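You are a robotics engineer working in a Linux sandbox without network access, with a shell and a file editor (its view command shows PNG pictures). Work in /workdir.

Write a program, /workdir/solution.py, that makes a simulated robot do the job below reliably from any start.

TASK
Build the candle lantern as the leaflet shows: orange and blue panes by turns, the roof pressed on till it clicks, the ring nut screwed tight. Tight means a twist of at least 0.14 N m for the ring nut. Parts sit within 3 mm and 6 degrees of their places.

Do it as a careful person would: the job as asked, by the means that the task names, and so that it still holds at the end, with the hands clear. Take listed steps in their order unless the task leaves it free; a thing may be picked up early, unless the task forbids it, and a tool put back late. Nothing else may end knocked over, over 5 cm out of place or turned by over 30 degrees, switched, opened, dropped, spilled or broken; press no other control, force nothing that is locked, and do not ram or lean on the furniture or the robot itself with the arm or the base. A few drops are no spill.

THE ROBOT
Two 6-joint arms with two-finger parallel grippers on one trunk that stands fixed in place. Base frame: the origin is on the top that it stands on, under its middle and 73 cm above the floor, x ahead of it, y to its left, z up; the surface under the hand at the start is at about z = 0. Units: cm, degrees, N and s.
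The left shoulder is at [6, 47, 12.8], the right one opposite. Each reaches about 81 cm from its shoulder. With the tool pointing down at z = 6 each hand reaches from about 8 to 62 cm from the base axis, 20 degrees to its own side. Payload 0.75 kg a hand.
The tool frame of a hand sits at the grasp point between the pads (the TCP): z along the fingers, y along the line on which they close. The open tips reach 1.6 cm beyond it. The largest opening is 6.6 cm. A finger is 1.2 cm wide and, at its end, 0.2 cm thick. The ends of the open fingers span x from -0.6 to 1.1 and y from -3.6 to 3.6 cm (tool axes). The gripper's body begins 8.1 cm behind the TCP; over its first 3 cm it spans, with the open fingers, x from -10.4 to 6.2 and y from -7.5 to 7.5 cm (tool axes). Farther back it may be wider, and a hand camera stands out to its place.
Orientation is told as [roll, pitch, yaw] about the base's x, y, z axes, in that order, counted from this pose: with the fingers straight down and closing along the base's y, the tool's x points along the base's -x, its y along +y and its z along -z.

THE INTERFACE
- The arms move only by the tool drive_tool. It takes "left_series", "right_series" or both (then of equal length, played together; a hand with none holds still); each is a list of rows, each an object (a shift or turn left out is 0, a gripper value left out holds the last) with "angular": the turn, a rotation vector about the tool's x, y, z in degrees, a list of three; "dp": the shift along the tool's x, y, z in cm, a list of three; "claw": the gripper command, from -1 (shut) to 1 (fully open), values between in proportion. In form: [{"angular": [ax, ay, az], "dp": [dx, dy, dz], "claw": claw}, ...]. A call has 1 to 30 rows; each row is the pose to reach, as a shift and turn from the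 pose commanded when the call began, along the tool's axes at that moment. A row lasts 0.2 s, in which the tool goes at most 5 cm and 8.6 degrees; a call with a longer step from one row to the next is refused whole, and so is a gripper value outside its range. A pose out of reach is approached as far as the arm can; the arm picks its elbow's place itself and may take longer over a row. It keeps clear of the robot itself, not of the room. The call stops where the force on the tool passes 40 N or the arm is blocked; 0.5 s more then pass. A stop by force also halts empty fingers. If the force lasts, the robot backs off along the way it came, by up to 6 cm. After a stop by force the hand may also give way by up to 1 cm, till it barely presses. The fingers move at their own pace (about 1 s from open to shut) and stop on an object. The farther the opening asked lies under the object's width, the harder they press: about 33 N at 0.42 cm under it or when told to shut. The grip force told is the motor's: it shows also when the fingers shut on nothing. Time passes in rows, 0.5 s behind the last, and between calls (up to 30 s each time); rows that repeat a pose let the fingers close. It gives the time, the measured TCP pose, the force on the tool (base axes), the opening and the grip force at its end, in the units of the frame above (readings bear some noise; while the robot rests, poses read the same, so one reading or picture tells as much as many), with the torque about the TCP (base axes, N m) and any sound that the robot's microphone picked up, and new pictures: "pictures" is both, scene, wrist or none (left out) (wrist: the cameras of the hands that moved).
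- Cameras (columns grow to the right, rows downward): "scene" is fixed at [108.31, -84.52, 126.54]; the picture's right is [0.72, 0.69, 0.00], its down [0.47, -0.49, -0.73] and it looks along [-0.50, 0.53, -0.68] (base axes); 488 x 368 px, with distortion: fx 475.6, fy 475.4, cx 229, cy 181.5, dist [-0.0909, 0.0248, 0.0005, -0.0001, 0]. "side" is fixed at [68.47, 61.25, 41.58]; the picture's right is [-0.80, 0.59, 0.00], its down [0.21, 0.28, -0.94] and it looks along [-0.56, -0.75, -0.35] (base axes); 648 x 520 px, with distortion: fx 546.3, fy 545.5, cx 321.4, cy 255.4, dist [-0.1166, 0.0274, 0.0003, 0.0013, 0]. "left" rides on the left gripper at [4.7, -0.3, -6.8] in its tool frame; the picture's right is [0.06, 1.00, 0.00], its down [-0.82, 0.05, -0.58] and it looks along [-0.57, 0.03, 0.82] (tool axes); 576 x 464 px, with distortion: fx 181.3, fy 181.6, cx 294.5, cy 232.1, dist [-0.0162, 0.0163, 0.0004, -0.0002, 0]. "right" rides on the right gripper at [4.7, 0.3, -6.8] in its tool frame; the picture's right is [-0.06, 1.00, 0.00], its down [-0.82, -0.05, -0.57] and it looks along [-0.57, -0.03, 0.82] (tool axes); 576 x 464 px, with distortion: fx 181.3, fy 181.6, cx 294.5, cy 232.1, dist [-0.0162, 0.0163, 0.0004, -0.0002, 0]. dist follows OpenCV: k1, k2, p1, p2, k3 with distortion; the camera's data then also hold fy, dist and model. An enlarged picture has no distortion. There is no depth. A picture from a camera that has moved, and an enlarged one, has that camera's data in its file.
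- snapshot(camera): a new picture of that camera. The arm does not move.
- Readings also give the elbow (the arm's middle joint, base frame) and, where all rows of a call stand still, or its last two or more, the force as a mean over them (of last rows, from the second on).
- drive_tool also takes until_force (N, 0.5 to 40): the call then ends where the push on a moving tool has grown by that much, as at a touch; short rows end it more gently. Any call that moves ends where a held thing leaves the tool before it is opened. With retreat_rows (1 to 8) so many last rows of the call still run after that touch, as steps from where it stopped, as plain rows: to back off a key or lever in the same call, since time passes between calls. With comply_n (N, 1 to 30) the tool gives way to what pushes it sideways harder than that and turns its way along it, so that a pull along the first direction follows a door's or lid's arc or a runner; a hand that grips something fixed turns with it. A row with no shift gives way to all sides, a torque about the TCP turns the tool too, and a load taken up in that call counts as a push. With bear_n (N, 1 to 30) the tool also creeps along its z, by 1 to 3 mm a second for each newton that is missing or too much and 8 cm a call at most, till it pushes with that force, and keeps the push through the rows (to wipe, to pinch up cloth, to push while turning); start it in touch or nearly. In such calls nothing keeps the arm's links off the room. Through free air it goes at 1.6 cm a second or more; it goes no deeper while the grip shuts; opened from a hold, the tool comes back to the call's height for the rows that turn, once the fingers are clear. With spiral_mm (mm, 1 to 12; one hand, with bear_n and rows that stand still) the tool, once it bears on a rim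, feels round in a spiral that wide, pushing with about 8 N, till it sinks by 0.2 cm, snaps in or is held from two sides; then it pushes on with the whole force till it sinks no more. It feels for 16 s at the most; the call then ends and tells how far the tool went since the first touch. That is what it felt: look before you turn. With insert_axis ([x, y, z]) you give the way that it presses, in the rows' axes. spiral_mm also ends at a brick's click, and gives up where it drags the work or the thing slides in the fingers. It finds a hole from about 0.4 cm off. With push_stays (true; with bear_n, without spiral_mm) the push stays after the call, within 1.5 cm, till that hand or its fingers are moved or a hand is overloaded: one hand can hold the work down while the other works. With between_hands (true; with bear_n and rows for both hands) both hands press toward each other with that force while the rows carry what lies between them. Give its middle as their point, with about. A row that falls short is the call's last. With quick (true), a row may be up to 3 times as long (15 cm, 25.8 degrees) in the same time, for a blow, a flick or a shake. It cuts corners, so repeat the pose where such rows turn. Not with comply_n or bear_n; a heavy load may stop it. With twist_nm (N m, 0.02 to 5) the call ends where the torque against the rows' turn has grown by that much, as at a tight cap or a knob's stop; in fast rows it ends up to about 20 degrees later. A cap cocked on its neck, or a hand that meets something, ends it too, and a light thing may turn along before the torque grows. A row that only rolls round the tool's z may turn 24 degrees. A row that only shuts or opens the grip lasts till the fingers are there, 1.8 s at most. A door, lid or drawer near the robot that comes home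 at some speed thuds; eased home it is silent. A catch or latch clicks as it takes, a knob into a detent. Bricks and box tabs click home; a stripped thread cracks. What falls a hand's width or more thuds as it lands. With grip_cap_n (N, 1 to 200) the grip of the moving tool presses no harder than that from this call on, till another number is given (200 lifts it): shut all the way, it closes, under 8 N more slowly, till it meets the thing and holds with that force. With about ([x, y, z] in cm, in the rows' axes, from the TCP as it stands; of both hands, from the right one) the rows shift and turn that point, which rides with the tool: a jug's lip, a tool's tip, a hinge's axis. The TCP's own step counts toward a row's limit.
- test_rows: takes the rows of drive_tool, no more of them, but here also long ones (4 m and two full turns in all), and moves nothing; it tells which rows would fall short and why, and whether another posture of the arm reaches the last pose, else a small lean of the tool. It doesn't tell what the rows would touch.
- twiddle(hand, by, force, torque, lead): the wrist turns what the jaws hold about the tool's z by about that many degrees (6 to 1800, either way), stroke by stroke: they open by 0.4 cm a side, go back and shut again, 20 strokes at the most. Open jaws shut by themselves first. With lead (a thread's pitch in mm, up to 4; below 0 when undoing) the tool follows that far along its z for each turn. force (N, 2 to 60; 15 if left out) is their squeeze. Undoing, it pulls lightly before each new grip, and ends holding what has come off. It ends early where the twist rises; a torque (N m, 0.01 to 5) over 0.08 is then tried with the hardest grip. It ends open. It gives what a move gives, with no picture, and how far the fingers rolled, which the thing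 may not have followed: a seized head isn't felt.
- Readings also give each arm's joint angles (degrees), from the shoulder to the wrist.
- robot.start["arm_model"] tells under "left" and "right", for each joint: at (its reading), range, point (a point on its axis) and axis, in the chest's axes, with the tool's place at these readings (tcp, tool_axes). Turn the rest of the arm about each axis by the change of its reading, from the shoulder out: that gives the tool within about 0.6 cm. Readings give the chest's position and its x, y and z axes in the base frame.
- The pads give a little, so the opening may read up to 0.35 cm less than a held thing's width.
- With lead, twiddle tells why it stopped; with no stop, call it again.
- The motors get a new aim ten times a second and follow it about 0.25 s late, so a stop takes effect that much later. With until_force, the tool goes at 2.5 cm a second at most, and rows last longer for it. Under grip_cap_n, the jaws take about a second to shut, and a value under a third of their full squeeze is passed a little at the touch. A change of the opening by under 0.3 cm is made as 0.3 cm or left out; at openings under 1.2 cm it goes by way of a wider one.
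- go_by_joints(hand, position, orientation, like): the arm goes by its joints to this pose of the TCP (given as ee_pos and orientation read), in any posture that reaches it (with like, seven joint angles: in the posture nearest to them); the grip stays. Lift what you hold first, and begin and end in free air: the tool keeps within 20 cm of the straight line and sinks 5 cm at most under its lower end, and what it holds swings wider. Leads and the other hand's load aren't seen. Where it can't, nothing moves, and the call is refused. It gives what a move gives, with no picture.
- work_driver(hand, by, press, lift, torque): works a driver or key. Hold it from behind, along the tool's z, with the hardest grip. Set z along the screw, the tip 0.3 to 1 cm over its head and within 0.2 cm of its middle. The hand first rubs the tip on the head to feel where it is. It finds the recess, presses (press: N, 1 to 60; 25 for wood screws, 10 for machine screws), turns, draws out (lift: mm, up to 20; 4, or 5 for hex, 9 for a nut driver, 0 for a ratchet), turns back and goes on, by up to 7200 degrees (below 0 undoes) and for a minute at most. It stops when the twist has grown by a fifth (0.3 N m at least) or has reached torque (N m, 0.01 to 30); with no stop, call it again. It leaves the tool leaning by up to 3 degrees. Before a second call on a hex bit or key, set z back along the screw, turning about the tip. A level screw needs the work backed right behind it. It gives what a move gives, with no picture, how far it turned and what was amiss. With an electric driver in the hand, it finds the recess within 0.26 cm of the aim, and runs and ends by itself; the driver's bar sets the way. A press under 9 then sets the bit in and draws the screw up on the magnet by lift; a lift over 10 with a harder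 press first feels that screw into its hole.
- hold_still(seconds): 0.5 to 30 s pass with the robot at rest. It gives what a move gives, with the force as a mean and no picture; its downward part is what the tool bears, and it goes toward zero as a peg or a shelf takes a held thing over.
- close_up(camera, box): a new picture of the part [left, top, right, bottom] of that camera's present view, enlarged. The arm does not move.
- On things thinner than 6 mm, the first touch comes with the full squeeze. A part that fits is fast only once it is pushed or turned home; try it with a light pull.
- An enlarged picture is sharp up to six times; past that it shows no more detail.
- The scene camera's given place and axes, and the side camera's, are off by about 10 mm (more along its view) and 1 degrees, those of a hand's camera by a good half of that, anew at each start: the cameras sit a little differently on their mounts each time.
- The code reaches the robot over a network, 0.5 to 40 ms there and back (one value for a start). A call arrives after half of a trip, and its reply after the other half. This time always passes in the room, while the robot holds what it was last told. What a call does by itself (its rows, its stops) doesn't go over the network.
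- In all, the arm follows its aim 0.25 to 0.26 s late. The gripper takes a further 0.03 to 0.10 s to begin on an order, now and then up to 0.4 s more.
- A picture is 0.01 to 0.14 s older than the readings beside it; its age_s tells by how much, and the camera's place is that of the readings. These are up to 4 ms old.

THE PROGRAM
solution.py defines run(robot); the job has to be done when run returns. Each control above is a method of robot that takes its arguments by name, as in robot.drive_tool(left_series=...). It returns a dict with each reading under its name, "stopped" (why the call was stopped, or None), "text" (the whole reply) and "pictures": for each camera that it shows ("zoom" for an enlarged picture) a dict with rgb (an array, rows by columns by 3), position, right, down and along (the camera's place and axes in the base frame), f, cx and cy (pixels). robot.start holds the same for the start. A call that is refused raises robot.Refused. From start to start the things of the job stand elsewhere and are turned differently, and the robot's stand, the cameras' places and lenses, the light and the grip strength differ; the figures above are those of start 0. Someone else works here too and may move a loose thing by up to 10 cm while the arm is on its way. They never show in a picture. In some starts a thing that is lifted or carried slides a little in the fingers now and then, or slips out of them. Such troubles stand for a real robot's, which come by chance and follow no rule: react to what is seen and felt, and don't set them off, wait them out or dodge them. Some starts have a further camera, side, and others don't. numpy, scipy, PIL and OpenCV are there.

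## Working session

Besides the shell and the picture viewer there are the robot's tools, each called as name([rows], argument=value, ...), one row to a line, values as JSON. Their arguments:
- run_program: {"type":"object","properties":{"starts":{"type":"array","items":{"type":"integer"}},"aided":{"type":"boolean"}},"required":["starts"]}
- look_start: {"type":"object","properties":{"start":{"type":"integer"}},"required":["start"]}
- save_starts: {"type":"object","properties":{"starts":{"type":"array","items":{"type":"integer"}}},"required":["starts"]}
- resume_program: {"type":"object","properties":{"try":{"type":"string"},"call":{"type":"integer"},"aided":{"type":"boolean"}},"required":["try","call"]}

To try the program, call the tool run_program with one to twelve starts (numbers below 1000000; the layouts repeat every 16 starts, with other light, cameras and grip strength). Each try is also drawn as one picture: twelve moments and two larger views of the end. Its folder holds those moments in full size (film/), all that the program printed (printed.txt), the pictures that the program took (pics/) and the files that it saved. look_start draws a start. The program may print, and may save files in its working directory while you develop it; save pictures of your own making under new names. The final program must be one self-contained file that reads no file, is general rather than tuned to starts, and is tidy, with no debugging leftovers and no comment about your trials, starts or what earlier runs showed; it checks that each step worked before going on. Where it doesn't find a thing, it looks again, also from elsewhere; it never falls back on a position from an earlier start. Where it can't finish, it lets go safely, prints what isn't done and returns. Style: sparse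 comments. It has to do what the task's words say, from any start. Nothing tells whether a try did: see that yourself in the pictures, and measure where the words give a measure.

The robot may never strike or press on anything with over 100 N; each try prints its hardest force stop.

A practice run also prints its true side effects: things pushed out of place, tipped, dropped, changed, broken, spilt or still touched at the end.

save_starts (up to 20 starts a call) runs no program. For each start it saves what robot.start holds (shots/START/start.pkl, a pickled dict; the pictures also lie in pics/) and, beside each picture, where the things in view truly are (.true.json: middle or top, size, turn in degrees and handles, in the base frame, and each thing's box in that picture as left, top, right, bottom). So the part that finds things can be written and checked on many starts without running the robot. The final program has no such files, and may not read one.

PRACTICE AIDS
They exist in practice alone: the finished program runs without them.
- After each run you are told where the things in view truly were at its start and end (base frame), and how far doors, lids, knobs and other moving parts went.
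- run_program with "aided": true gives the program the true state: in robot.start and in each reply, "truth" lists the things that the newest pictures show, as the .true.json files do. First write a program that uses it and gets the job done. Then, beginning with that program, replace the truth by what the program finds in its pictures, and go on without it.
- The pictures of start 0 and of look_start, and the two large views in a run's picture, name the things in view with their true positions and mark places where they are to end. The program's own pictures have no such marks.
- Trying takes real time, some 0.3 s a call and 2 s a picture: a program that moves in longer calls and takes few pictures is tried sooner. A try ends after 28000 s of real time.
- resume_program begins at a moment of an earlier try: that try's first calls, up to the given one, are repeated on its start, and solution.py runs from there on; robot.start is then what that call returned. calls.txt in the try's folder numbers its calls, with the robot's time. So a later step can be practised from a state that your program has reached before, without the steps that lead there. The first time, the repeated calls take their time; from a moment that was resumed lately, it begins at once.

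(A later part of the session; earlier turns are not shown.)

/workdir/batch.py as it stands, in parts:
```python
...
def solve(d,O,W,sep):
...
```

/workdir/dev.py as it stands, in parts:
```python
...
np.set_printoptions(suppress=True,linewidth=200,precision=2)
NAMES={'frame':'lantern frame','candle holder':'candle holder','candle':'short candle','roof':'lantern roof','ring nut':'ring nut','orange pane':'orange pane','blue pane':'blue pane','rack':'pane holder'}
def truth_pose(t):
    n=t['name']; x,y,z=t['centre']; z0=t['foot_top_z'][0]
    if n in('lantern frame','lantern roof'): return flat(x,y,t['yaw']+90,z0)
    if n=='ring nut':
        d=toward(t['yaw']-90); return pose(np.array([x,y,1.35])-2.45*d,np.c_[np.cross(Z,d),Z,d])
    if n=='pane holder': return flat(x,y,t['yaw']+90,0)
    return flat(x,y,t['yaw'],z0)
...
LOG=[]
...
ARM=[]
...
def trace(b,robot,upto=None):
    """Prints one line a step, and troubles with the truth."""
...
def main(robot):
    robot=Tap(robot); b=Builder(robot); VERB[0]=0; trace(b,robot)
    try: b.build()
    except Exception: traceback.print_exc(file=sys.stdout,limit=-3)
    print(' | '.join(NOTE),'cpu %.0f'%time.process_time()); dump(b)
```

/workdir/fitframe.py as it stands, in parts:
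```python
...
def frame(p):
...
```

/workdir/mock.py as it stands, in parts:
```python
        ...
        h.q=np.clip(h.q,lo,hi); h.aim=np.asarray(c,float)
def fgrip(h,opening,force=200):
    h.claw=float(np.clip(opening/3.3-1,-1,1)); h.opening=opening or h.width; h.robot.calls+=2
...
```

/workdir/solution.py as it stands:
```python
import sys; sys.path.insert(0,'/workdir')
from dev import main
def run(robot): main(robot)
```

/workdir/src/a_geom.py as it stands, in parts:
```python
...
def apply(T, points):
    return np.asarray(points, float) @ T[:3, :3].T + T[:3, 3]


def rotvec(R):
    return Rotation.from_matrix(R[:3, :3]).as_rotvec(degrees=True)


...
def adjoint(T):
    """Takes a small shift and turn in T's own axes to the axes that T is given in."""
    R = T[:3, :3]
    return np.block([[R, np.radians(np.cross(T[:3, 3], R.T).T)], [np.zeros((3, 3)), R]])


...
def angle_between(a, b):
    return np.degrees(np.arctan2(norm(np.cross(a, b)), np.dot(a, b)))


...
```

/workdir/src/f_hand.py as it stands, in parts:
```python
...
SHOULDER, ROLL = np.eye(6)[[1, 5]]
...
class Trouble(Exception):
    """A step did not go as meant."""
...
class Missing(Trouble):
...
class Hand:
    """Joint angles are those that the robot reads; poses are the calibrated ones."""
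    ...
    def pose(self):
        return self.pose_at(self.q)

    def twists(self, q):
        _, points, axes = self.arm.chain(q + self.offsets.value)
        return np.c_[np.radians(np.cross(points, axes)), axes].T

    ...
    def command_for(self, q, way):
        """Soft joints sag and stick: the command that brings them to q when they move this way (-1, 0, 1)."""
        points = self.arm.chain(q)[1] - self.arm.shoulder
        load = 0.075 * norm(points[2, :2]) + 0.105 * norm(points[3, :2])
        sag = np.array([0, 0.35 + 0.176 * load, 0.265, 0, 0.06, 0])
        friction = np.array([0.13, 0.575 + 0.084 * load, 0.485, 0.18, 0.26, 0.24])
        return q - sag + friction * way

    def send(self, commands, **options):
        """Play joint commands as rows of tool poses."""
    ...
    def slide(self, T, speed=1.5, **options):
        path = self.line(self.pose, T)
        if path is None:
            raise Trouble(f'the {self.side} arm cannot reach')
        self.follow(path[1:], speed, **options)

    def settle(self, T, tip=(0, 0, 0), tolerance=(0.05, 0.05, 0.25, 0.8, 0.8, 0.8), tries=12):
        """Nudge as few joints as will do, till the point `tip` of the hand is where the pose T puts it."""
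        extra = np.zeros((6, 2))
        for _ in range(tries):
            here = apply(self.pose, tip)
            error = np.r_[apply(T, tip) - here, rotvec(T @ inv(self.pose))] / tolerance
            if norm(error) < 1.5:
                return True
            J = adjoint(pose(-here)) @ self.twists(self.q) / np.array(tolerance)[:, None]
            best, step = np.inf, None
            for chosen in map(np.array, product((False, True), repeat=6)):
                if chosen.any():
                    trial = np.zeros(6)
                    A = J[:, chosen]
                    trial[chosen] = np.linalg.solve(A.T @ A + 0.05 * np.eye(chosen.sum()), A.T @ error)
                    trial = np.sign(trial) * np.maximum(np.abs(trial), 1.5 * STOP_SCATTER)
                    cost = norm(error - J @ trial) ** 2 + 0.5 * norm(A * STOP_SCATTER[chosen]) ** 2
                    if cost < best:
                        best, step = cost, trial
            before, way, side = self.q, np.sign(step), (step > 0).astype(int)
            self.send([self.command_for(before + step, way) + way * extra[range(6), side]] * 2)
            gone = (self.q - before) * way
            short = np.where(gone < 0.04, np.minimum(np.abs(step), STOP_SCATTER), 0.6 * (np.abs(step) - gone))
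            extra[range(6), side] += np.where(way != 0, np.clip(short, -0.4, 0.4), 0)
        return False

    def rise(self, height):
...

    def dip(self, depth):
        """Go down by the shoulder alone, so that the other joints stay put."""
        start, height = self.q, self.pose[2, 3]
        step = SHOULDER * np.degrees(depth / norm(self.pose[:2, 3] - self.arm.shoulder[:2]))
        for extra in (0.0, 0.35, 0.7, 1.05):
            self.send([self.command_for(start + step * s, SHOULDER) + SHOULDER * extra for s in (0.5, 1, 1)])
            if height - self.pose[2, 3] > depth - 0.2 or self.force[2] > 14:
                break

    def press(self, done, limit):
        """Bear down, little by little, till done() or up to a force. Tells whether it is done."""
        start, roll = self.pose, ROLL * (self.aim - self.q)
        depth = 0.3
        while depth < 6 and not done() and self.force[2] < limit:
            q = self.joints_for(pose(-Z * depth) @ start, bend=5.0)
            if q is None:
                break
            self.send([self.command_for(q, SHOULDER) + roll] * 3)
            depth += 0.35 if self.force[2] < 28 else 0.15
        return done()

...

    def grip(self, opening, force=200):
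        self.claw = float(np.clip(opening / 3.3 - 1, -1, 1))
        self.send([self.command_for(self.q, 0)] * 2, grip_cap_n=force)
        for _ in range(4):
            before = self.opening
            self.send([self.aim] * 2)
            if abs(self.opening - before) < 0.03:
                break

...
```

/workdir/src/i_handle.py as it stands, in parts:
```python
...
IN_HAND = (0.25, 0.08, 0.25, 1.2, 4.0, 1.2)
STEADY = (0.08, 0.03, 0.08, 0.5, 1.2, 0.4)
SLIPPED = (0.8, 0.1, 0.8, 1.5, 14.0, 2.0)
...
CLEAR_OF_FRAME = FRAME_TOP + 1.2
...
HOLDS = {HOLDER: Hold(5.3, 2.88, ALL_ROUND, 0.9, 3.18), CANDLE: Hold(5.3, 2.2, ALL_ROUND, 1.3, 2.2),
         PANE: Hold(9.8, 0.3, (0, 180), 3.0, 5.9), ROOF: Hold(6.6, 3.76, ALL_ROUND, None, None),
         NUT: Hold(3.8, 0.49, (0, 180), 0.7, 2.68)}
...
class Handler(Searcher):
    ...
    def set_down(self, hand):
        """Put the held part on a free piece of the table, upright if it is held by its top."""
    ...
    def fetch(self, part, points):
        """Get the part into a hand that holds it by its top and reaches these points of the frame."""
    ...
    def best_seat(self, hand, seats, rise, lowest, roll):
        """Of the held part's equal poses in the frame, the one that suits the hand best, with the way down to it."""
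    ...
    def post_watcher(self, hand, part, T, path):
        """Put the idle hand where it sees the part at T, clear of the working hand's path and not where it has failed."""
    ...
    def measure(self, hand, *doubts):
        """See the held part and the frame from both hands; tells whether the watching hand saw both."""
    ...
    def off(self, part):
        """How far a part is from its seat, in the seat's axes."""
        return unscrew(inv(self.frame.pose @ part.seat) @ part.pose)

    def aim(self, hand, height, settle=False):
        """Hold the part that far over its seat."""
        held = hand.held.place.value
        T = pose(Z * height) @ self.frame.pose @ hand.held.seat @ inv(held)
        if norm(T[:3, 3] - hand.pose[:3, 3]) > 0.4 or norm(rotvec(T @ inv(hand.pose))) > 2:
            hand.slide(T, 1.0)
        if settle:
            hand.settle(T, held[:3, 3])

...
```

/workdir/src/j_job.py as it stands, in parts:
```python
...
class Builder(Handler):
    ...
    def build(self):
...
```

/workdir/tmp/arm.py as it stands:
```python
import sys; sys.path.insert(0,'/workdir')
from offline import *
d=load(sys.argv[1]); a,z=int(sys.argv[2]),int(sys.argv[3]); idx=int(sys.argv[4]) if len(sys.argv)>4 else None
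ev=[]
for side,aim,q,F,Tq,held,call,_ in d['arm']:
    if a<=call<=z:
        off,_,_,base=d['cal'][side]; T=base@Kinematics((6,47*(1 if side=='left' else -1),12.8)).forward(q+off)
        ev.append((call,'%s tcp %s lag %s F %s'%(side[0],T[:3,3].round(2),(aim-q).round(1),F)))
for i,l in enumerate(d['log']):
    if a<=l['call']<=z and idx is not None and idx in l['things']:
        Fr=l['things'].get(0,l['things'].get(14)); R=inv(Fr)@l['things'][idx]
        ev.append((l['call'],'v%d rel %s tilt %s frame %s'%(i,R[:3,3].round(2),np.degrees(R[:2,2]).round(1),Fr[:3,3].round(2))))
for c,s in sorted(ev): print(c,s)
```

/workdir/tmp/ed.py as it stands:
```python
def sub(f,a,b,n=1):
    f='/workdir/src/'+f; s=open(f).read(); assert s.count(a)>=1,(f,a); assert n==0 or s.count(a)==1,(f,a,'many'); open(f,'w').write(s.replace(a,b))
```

```bash
cd /workdir && python3 - <<'E'
import sys; sys.path.insert(0,'/workdir/tmp')
from ed import sub
sub('f_hand.py','''    def settle(self, T, tip=(0, 0, 0), tolerance=(0.05, 0.05, 0.25, 0.8, 0.8, 0.8), tries=12):
        """Nudge as few joints as will do, till the point `tip` of the hand is where the pose T puts it."""
        extra = np.zeros((6, 2))
        for _ in range(tries):
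            here = apply(self.pose, tip)
            error = np.r_[apply(T, tip) - here, rotvec(T @ inv(self.pose))] / tolerance
            if norm(error) < 1.5:
                return True
            J = adjoint(pose(-here)) @ self.twists(self.q) / np.array(tolerance)[:, None]
''','''    def settle(self, T, tip=(0, 0, 0), tolerance=(0.05, 0.05, 0.25, 0.8, 0.8, 0.8), tries=12, up=Z):
        """Nudge as few joints as will do, till the point `tip` of the hand is where the pose T puts it."""
        extra, scale = np.zeros((6, 2)), np.diag(tolerance)
        scale[:3, 2] = up * tolerance[2]
        for _ in range(tries):
            here = apply(self.pose, tip)
            error = np.linalg.solve(scale, np.r_[apply(T, tip) - here, rotvec(T @ inv(self.pose))])
            if norm(error) < 1.5:
                break
            J = np.linalg.solve(scale, adjoint(pose(-here)) @ self.twists(self.q))
''')
sub('f_hand.py',"""np.clip(short, -0.4, 0.4), 0)
        return False
""","""np.clip(short, -0.4, 0.4), 0)
""")
s=open('src/f_hand.py').read(); a=s.index("    def dip(self"); z=s.index("    def press(self")
s=s[:a]+'''    def dip(self, T, tip, before=0.45, beyond=0.65):
        """Line up over the pose T, then go down through it by the shoulder alone, so that the other joints stay put."""
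        way = (adjoint(pose(-apply(T, tip))) @ self.twists(self.q))[:3, 1]
        self.settle(pose(before * way / way[2]) @ T, tip, up=way / way[2])
        start, goal = self.q, T[2, 3] - beyond
        step = SHOULDER * (goal - self.pose[2, 3]) / way[2]
        for extra in (0.0, 0.35, 0.7, 1.05):
            self.send([self.command_for(start + step * s, SHOULDER) + SHOULDER * extra for s in (0.5, 1, 1)])
            if self.pose[2, 3] < goal + 0.2 or self.force[2] > 10:
                break
        self.relax()

    def relax(self, **options):
        self.send([self.command_for(self.q, 0)] * 2, **options)

'''+s[z:]
s=s.replace("        self.send([self.command_for(self.q, 0)] * 2, grip_cap_n=force)\n","        self.relax()\n").replace("def grip(self, opening, force=200):","def grip(self, opening):").replace("def relax(self, **options):\n        self.send([self.command_for(self.q, 0)] * 2, **options)","def relax(self):\n        self.send([self.command_for(self.q, 0)] * 2)")
open('src/f_hand.py','w').write(s)
s=open('src/i_handle.py').read(); a=s.index("    def aim(self")
s=s[:a]+'''    def over_seat(self, part, height):
        """The hand's pose that holds the part that far over its seat."""
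        return pose(Z * height) @ self.frame.pose @ part.seat @ inv(part.place.value)

    def aim(self, hand, height):
        T = self.over_seat(hand.held, height)
        if norm(T[:3, 3] - hand.pose[:3, 3]) > 0.4 or norm(rotvec(T @ inv(hand.pose))) > 2:
            hand.slide(T, 1.0)

    def enter(self, part, seats, entry, lowest, roll=0, also=()):
        """Fetch a part and start it into its seat, which begins `entry` higher up. Gives the hand that holds it."""
        rise = max(CLEAR_OF_FRAME - seats[0][2, 3], entry + 1.2)
        hand = self.fetch(part, [apply(seat, Z * (rise + HOLDS[part.shape].height)) for seat in (seats[0], *also)])
        part.seat, path = self.best_seat(hand, seats, rise, lowest, roll)
        self.go(hand, path[0])
        for _ in range(4):
            self.post_watcher(hand, part, pose(Z * (entry + 0.6)) @ self.frame.pose @ part.seat, path)
            if self.measure(hand, IN_HAND, SLIPPED):
                if angle_between(part.place.value[:3, 2], -Z) > (30 if part.shape is PANE else 10):
                    self.set_down(hand)
                    raise Missing(part)
                if self.off(part)[2] > entry + 3:
                    self.aim(hand, rise)
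                    self.aim(hand, entry + 0.9)
                    self.measure(hand, STEADY, SLIPPED)
                self.aim(hand, entry + 0.5)
                hand.dip(self.over_seat(part, entry), part.place.value[:3, 3])
                self.measure(hand, STEADY, SLIPPED)
                if self.off(part)[2] < entry - 0.24 and norm(self.off(part)[:2]) < 0.45:
                    return hand
                hand.rise(1.3)
            self.spent.append(hand.other.q)
        raise Trouble(f'the {part.name} does not go in')
'''
open('src/i_handle.py','w').write(s)
s=open('mock.py').read().replace("def fgrip(h,opening,force=200)","def fgrip(h,opening)"); open('mock.py','w').write(s)
E
cat > build.py <<'E'
import glob
open('/workdir/solution.py','w').write(''.join(open(f).read() for f in sorted(glob.glob('/workdir/src/[a-z]_*.py'))))
E
cat > stub.sh <<'E'
printf "import sys; sys.path.insert(0,'/workdir')\nfrom dev import main\ndef run(robot): main(robot)\n" > /workdir/solution.py
E
cat >> dev.py <<'E'
STAT=[]
def _true(b,part):
    tr=b.left.robot.truth or []; fr=[t for t in tr if t['name']=='lantern frame']; c=[t for t in tr if t['name']==NAMES[part.name]]
    if not fr or not c: return None
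    t=min(c,key=lambda t:norm(np.subtract(t['centre'],part.middle)))
    return np.r_[np.subtract(t['centre'],fr[0]['centre'])[:2],t['foot_top_z'][0],t['tilt'],t['yaw'],fr[0]['yaw'],fr[0]['tilt']]
_measure=Handler.measure
def _logmeasure(b,hand,*d):
    part=hand.held; before=b.off(part); r=_measure(b,hand,*d)
    STAT.append(dict(ev='measure',name=part.name,ok=r,before=before,off=b.off(part),true=_true(b,part) if hasattr(hand.robot,'truth') else None,P=part.pose,F=b.frame.pose,seat=part.seat,v=len(LOG),call=hand.robot.calls,side=hand.side,held=part.place.value,dipped=bool(STAT and STAT[-1]['ev']=='dip'))); return r
Handler.measure=_logmeasure
_dip=Hand.dip
def _logdip(h,*a,**k):
    _dip(h,*a,**k); STAT.append(dict(ev='dip',name=h.held.name,off=Hand.bench.off(h.held)))
Hand.dip=_logdip
_shut=Handler.shut
def _logshut(b,hand,thing,width):
    try: _shut(b,hand,thing,width)
    finally: STAT.append(dict(ev='shut',name=thing.name,width=width,opening=hand.opening,call=hand.robot.calls))
Handler.shut=_logshut
_seen=Builder.seen_off
def _logseen(b,part,doubt):
    r=_seen(b,part,doubt); STAT.append(dict(ev='seen',name=part.name,off=r,heard=b.left.heard+b.right.heard)); return r
Builder.seen_off=_logseen
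def dump(b):
    pickle.dump(dict(log=LOG,arm=ARM,stat=STAT,cal={h.side:(h.offsets.value,h.mount.value,h.lens,h.base.value) for h in b.hands}),open('log.pkl','wb'))
E
python3 mock.py - 3 12 && python3 build.py && python3 -c "import solution" && wc solution.py
```

```text
The lantern is built.
3  calls 313 looks 71 cpu 18 hold:r drag(20,-3) cand:l drag(19,4) roof:l nut:r nut:l~47
Trying again: the ring nut is not where it was.
The lantern is built.
12  calls 315 looks 73 cpu 17 hold:r cand:r drag(21,5) roof:l nut:r~19 nut:r nut:l~54
 1828 10638 90005 solution.py
```

run_program(starts=[17,18])

```text
start 17: the program ran to its end; ended at 894 s after 549 calls; force stops 0; side effects: none; picture: runs/022_start17/film.png
truly, at the start (base frame, cm): lantern frame middle [14.6, -5.1, 5.8], turned 86.0 degrees; candle holder middle [27.4, -18.7, 2.6], turned -49.0 degrees; short candle middle [25.5, -0.7, 2.9], turned -159.0 degrees; orange pane middle [22.8, -37.7, 5.6], turned -166.0 degrees; orange pane middle [21.8, -33.8, 5.6], turned -166.0 degrees; orange pane middle [20.9, -30.0, 5.6], turned -166.0 degrees; blue pane middle [26.7, 17.2, 5.6], turned -143.0 degrees; blue pane middle [24.3, 20.4, 5.6], turned -143.0 degrees; blue pane middle [21.9, 23.6, 5.6], turned -143.0 degrees; lantern roof middle [5.5, 16.9, 4.2], turned 88.0 degrees; ring nut middle [17.7, -22.2, 1.4], turned 171.0 degrees; pane holder middle [21.8, -33.7, 1.3], turned 104.0 degrees; pane holder middle [24.4, 20.3, 1.3], turned 127.0 degrees
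truly, at the end (base frame, cm): lantern frame middle [18.3, 4.7, 5.8], turned 86.0 degrees; candle holder middle [18.3, 4.7, 4.0], turned -23.0 degrees; short candle middle [18.3, 4.7, 7.7], turned 107.0 degrees; orange pane middle [15.0, 0.0, 6.4], turned -34.0 degrees; orange pane middle [24.0, 4.2, 6.4], turned -94.0 degrees; orange pane middle [15.8, 9.8, 6.4], turned -154.0 degrees; blue pane middle [20.8, -0.4, 6.4], turned -154.0 degrees; blue pane middle [21.5, 9.4, 6.4], turned -34.0 degrees; blue pane middle [12.6, 5.2, 6.4], turned -94.0 degrees; lantern roof middle [18.3, 4.7, 14.9], turned 85.0 degrees; ring nut middle [18.3, 4.7, 20.6], turned -92.0 degrees; pane holder middle [21.9, -34.0, 1.3], turned 104.0 degrees; pane holder middle [24.3, 20.4, 1.3], turned 127.0 degrees
The lantern is built.

start 18: the program ran to its end; ended at 897 s after 567 calls; force stops 0; side effects: none; picture: runs/022_start18/film.png
truly, at the start (base frame, cm): lantern frame middle [22.7, 0.2, 5.8], turned 170.0 degrees; candle holder middle [24.7, -26.3, 2.6], turned -91.0 degrees; short candle middle [27.0, 14.2, 2.9], turned 65.0 degrees; orange pane middle [15.3, -33.9, 5.6], turned 177.0 degrees; orange pane middle [15.5, -29.9, 5.6], turned 177.0 degrees; orange pane middle [15.7, -25.9, 5.6], turned 177.0 degrees; blue pane middle [23.4, 21.4, 5.6], turned 154.0 degrees; blue pane middle [25.1, 25.0, 5.6], turned 154.0 degrees; blue pane middle [26.9, 28.6, 5.6], turned 154.0 degrees; lantern roof middle [4.5, 23.8, 4.2], turned -92.0 degrees; ring nut middle [8.7, -18.4, 1.4], turned -51.0 degrees; pane holder middle [25.1, 24.9, 1.3], turned 64.0 degrees; pane holder middle [15.5, -29.8, 1.3], turned 87.0 degrees
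truly, at the end (base frame, cm): lantern frame middle [19.1, 4.7, 5.8], turned 164.0 degrees; candle holder middle [19.2, 4.7, 4.0], turned 126.0 degrees; short candle middle [19.2, 4.7, 7.7], turned -11.0 degrees; orange pane middle [17.6, -0.8, 6.4], turned 164.0 degrees; orange pane middle [24.7, 6.0, 6.4], turned -75.0 degrees; orange pane middle [15.1, 8.7, 6.4], turned -136.0 degrees; blue pane middle [23.1, 0.6, 6.4], turned 44.0 degrees; blue pane middle [20.8, 10.1, 6.4], turned 164.0 degrees; blue pane middle [13.6, 3.3, 6.4], turned 104.0 degrees; lantern roof middle [19.1, 4.7, 14.9], turned -76.0 degrees; ring nut middle [19.1, 4.7, 20.6], turned -106.0 degrees; pane holder middle [25.1, 24.9, 1.3], turned 64.0 degrees; pane holder middle [15.5, -30.0, 1.3], turned 86.0 degrees
The lantern is built.
```

View /workdir/runs/022_start17/film.png

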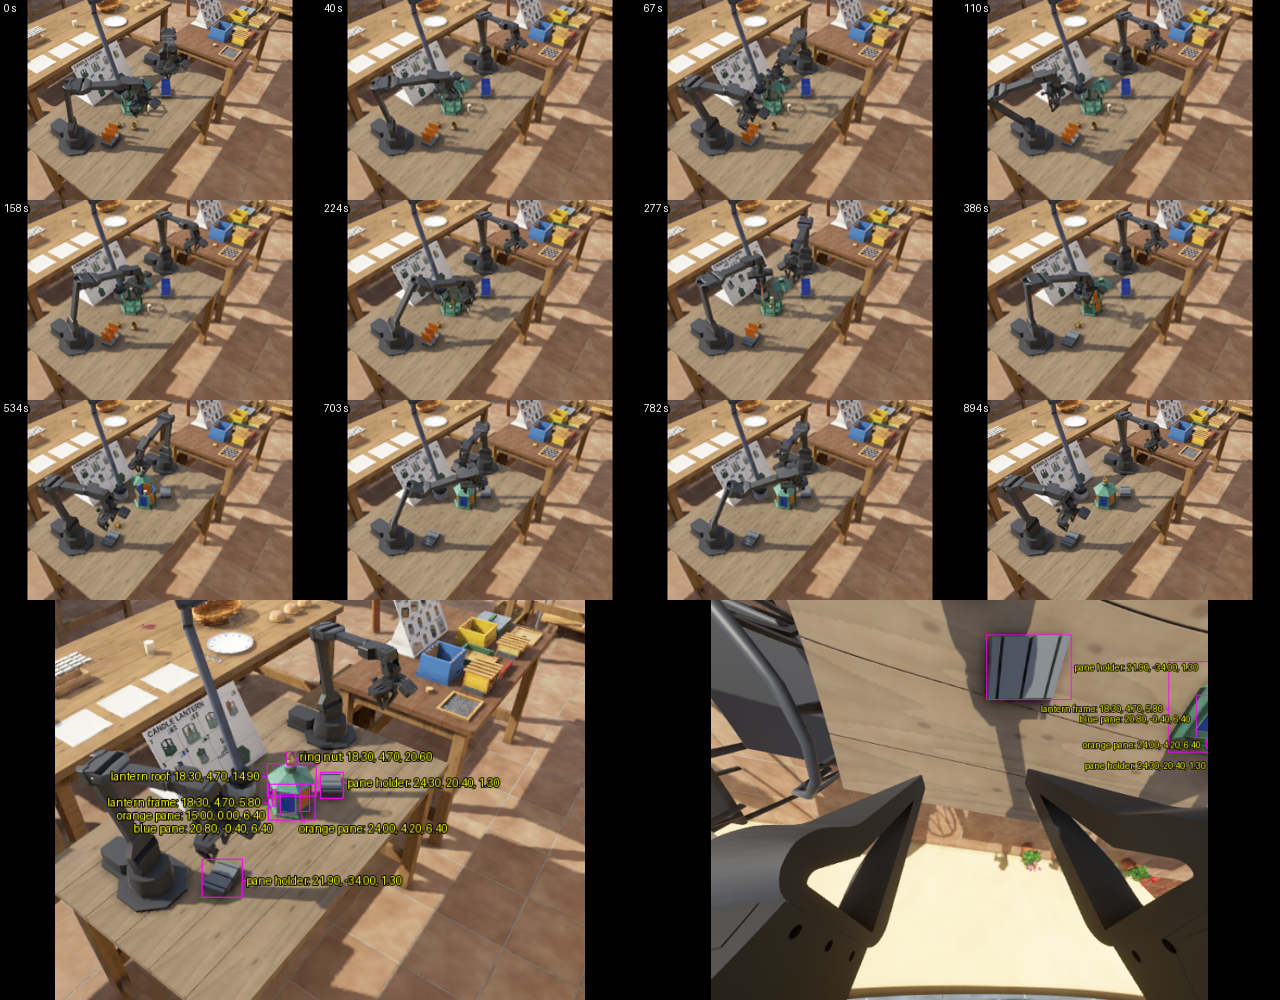

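```bash
cd /workdir && cp solution.py tmp/solution_022.py && sh stub.sh
```

```text
(no output)
```

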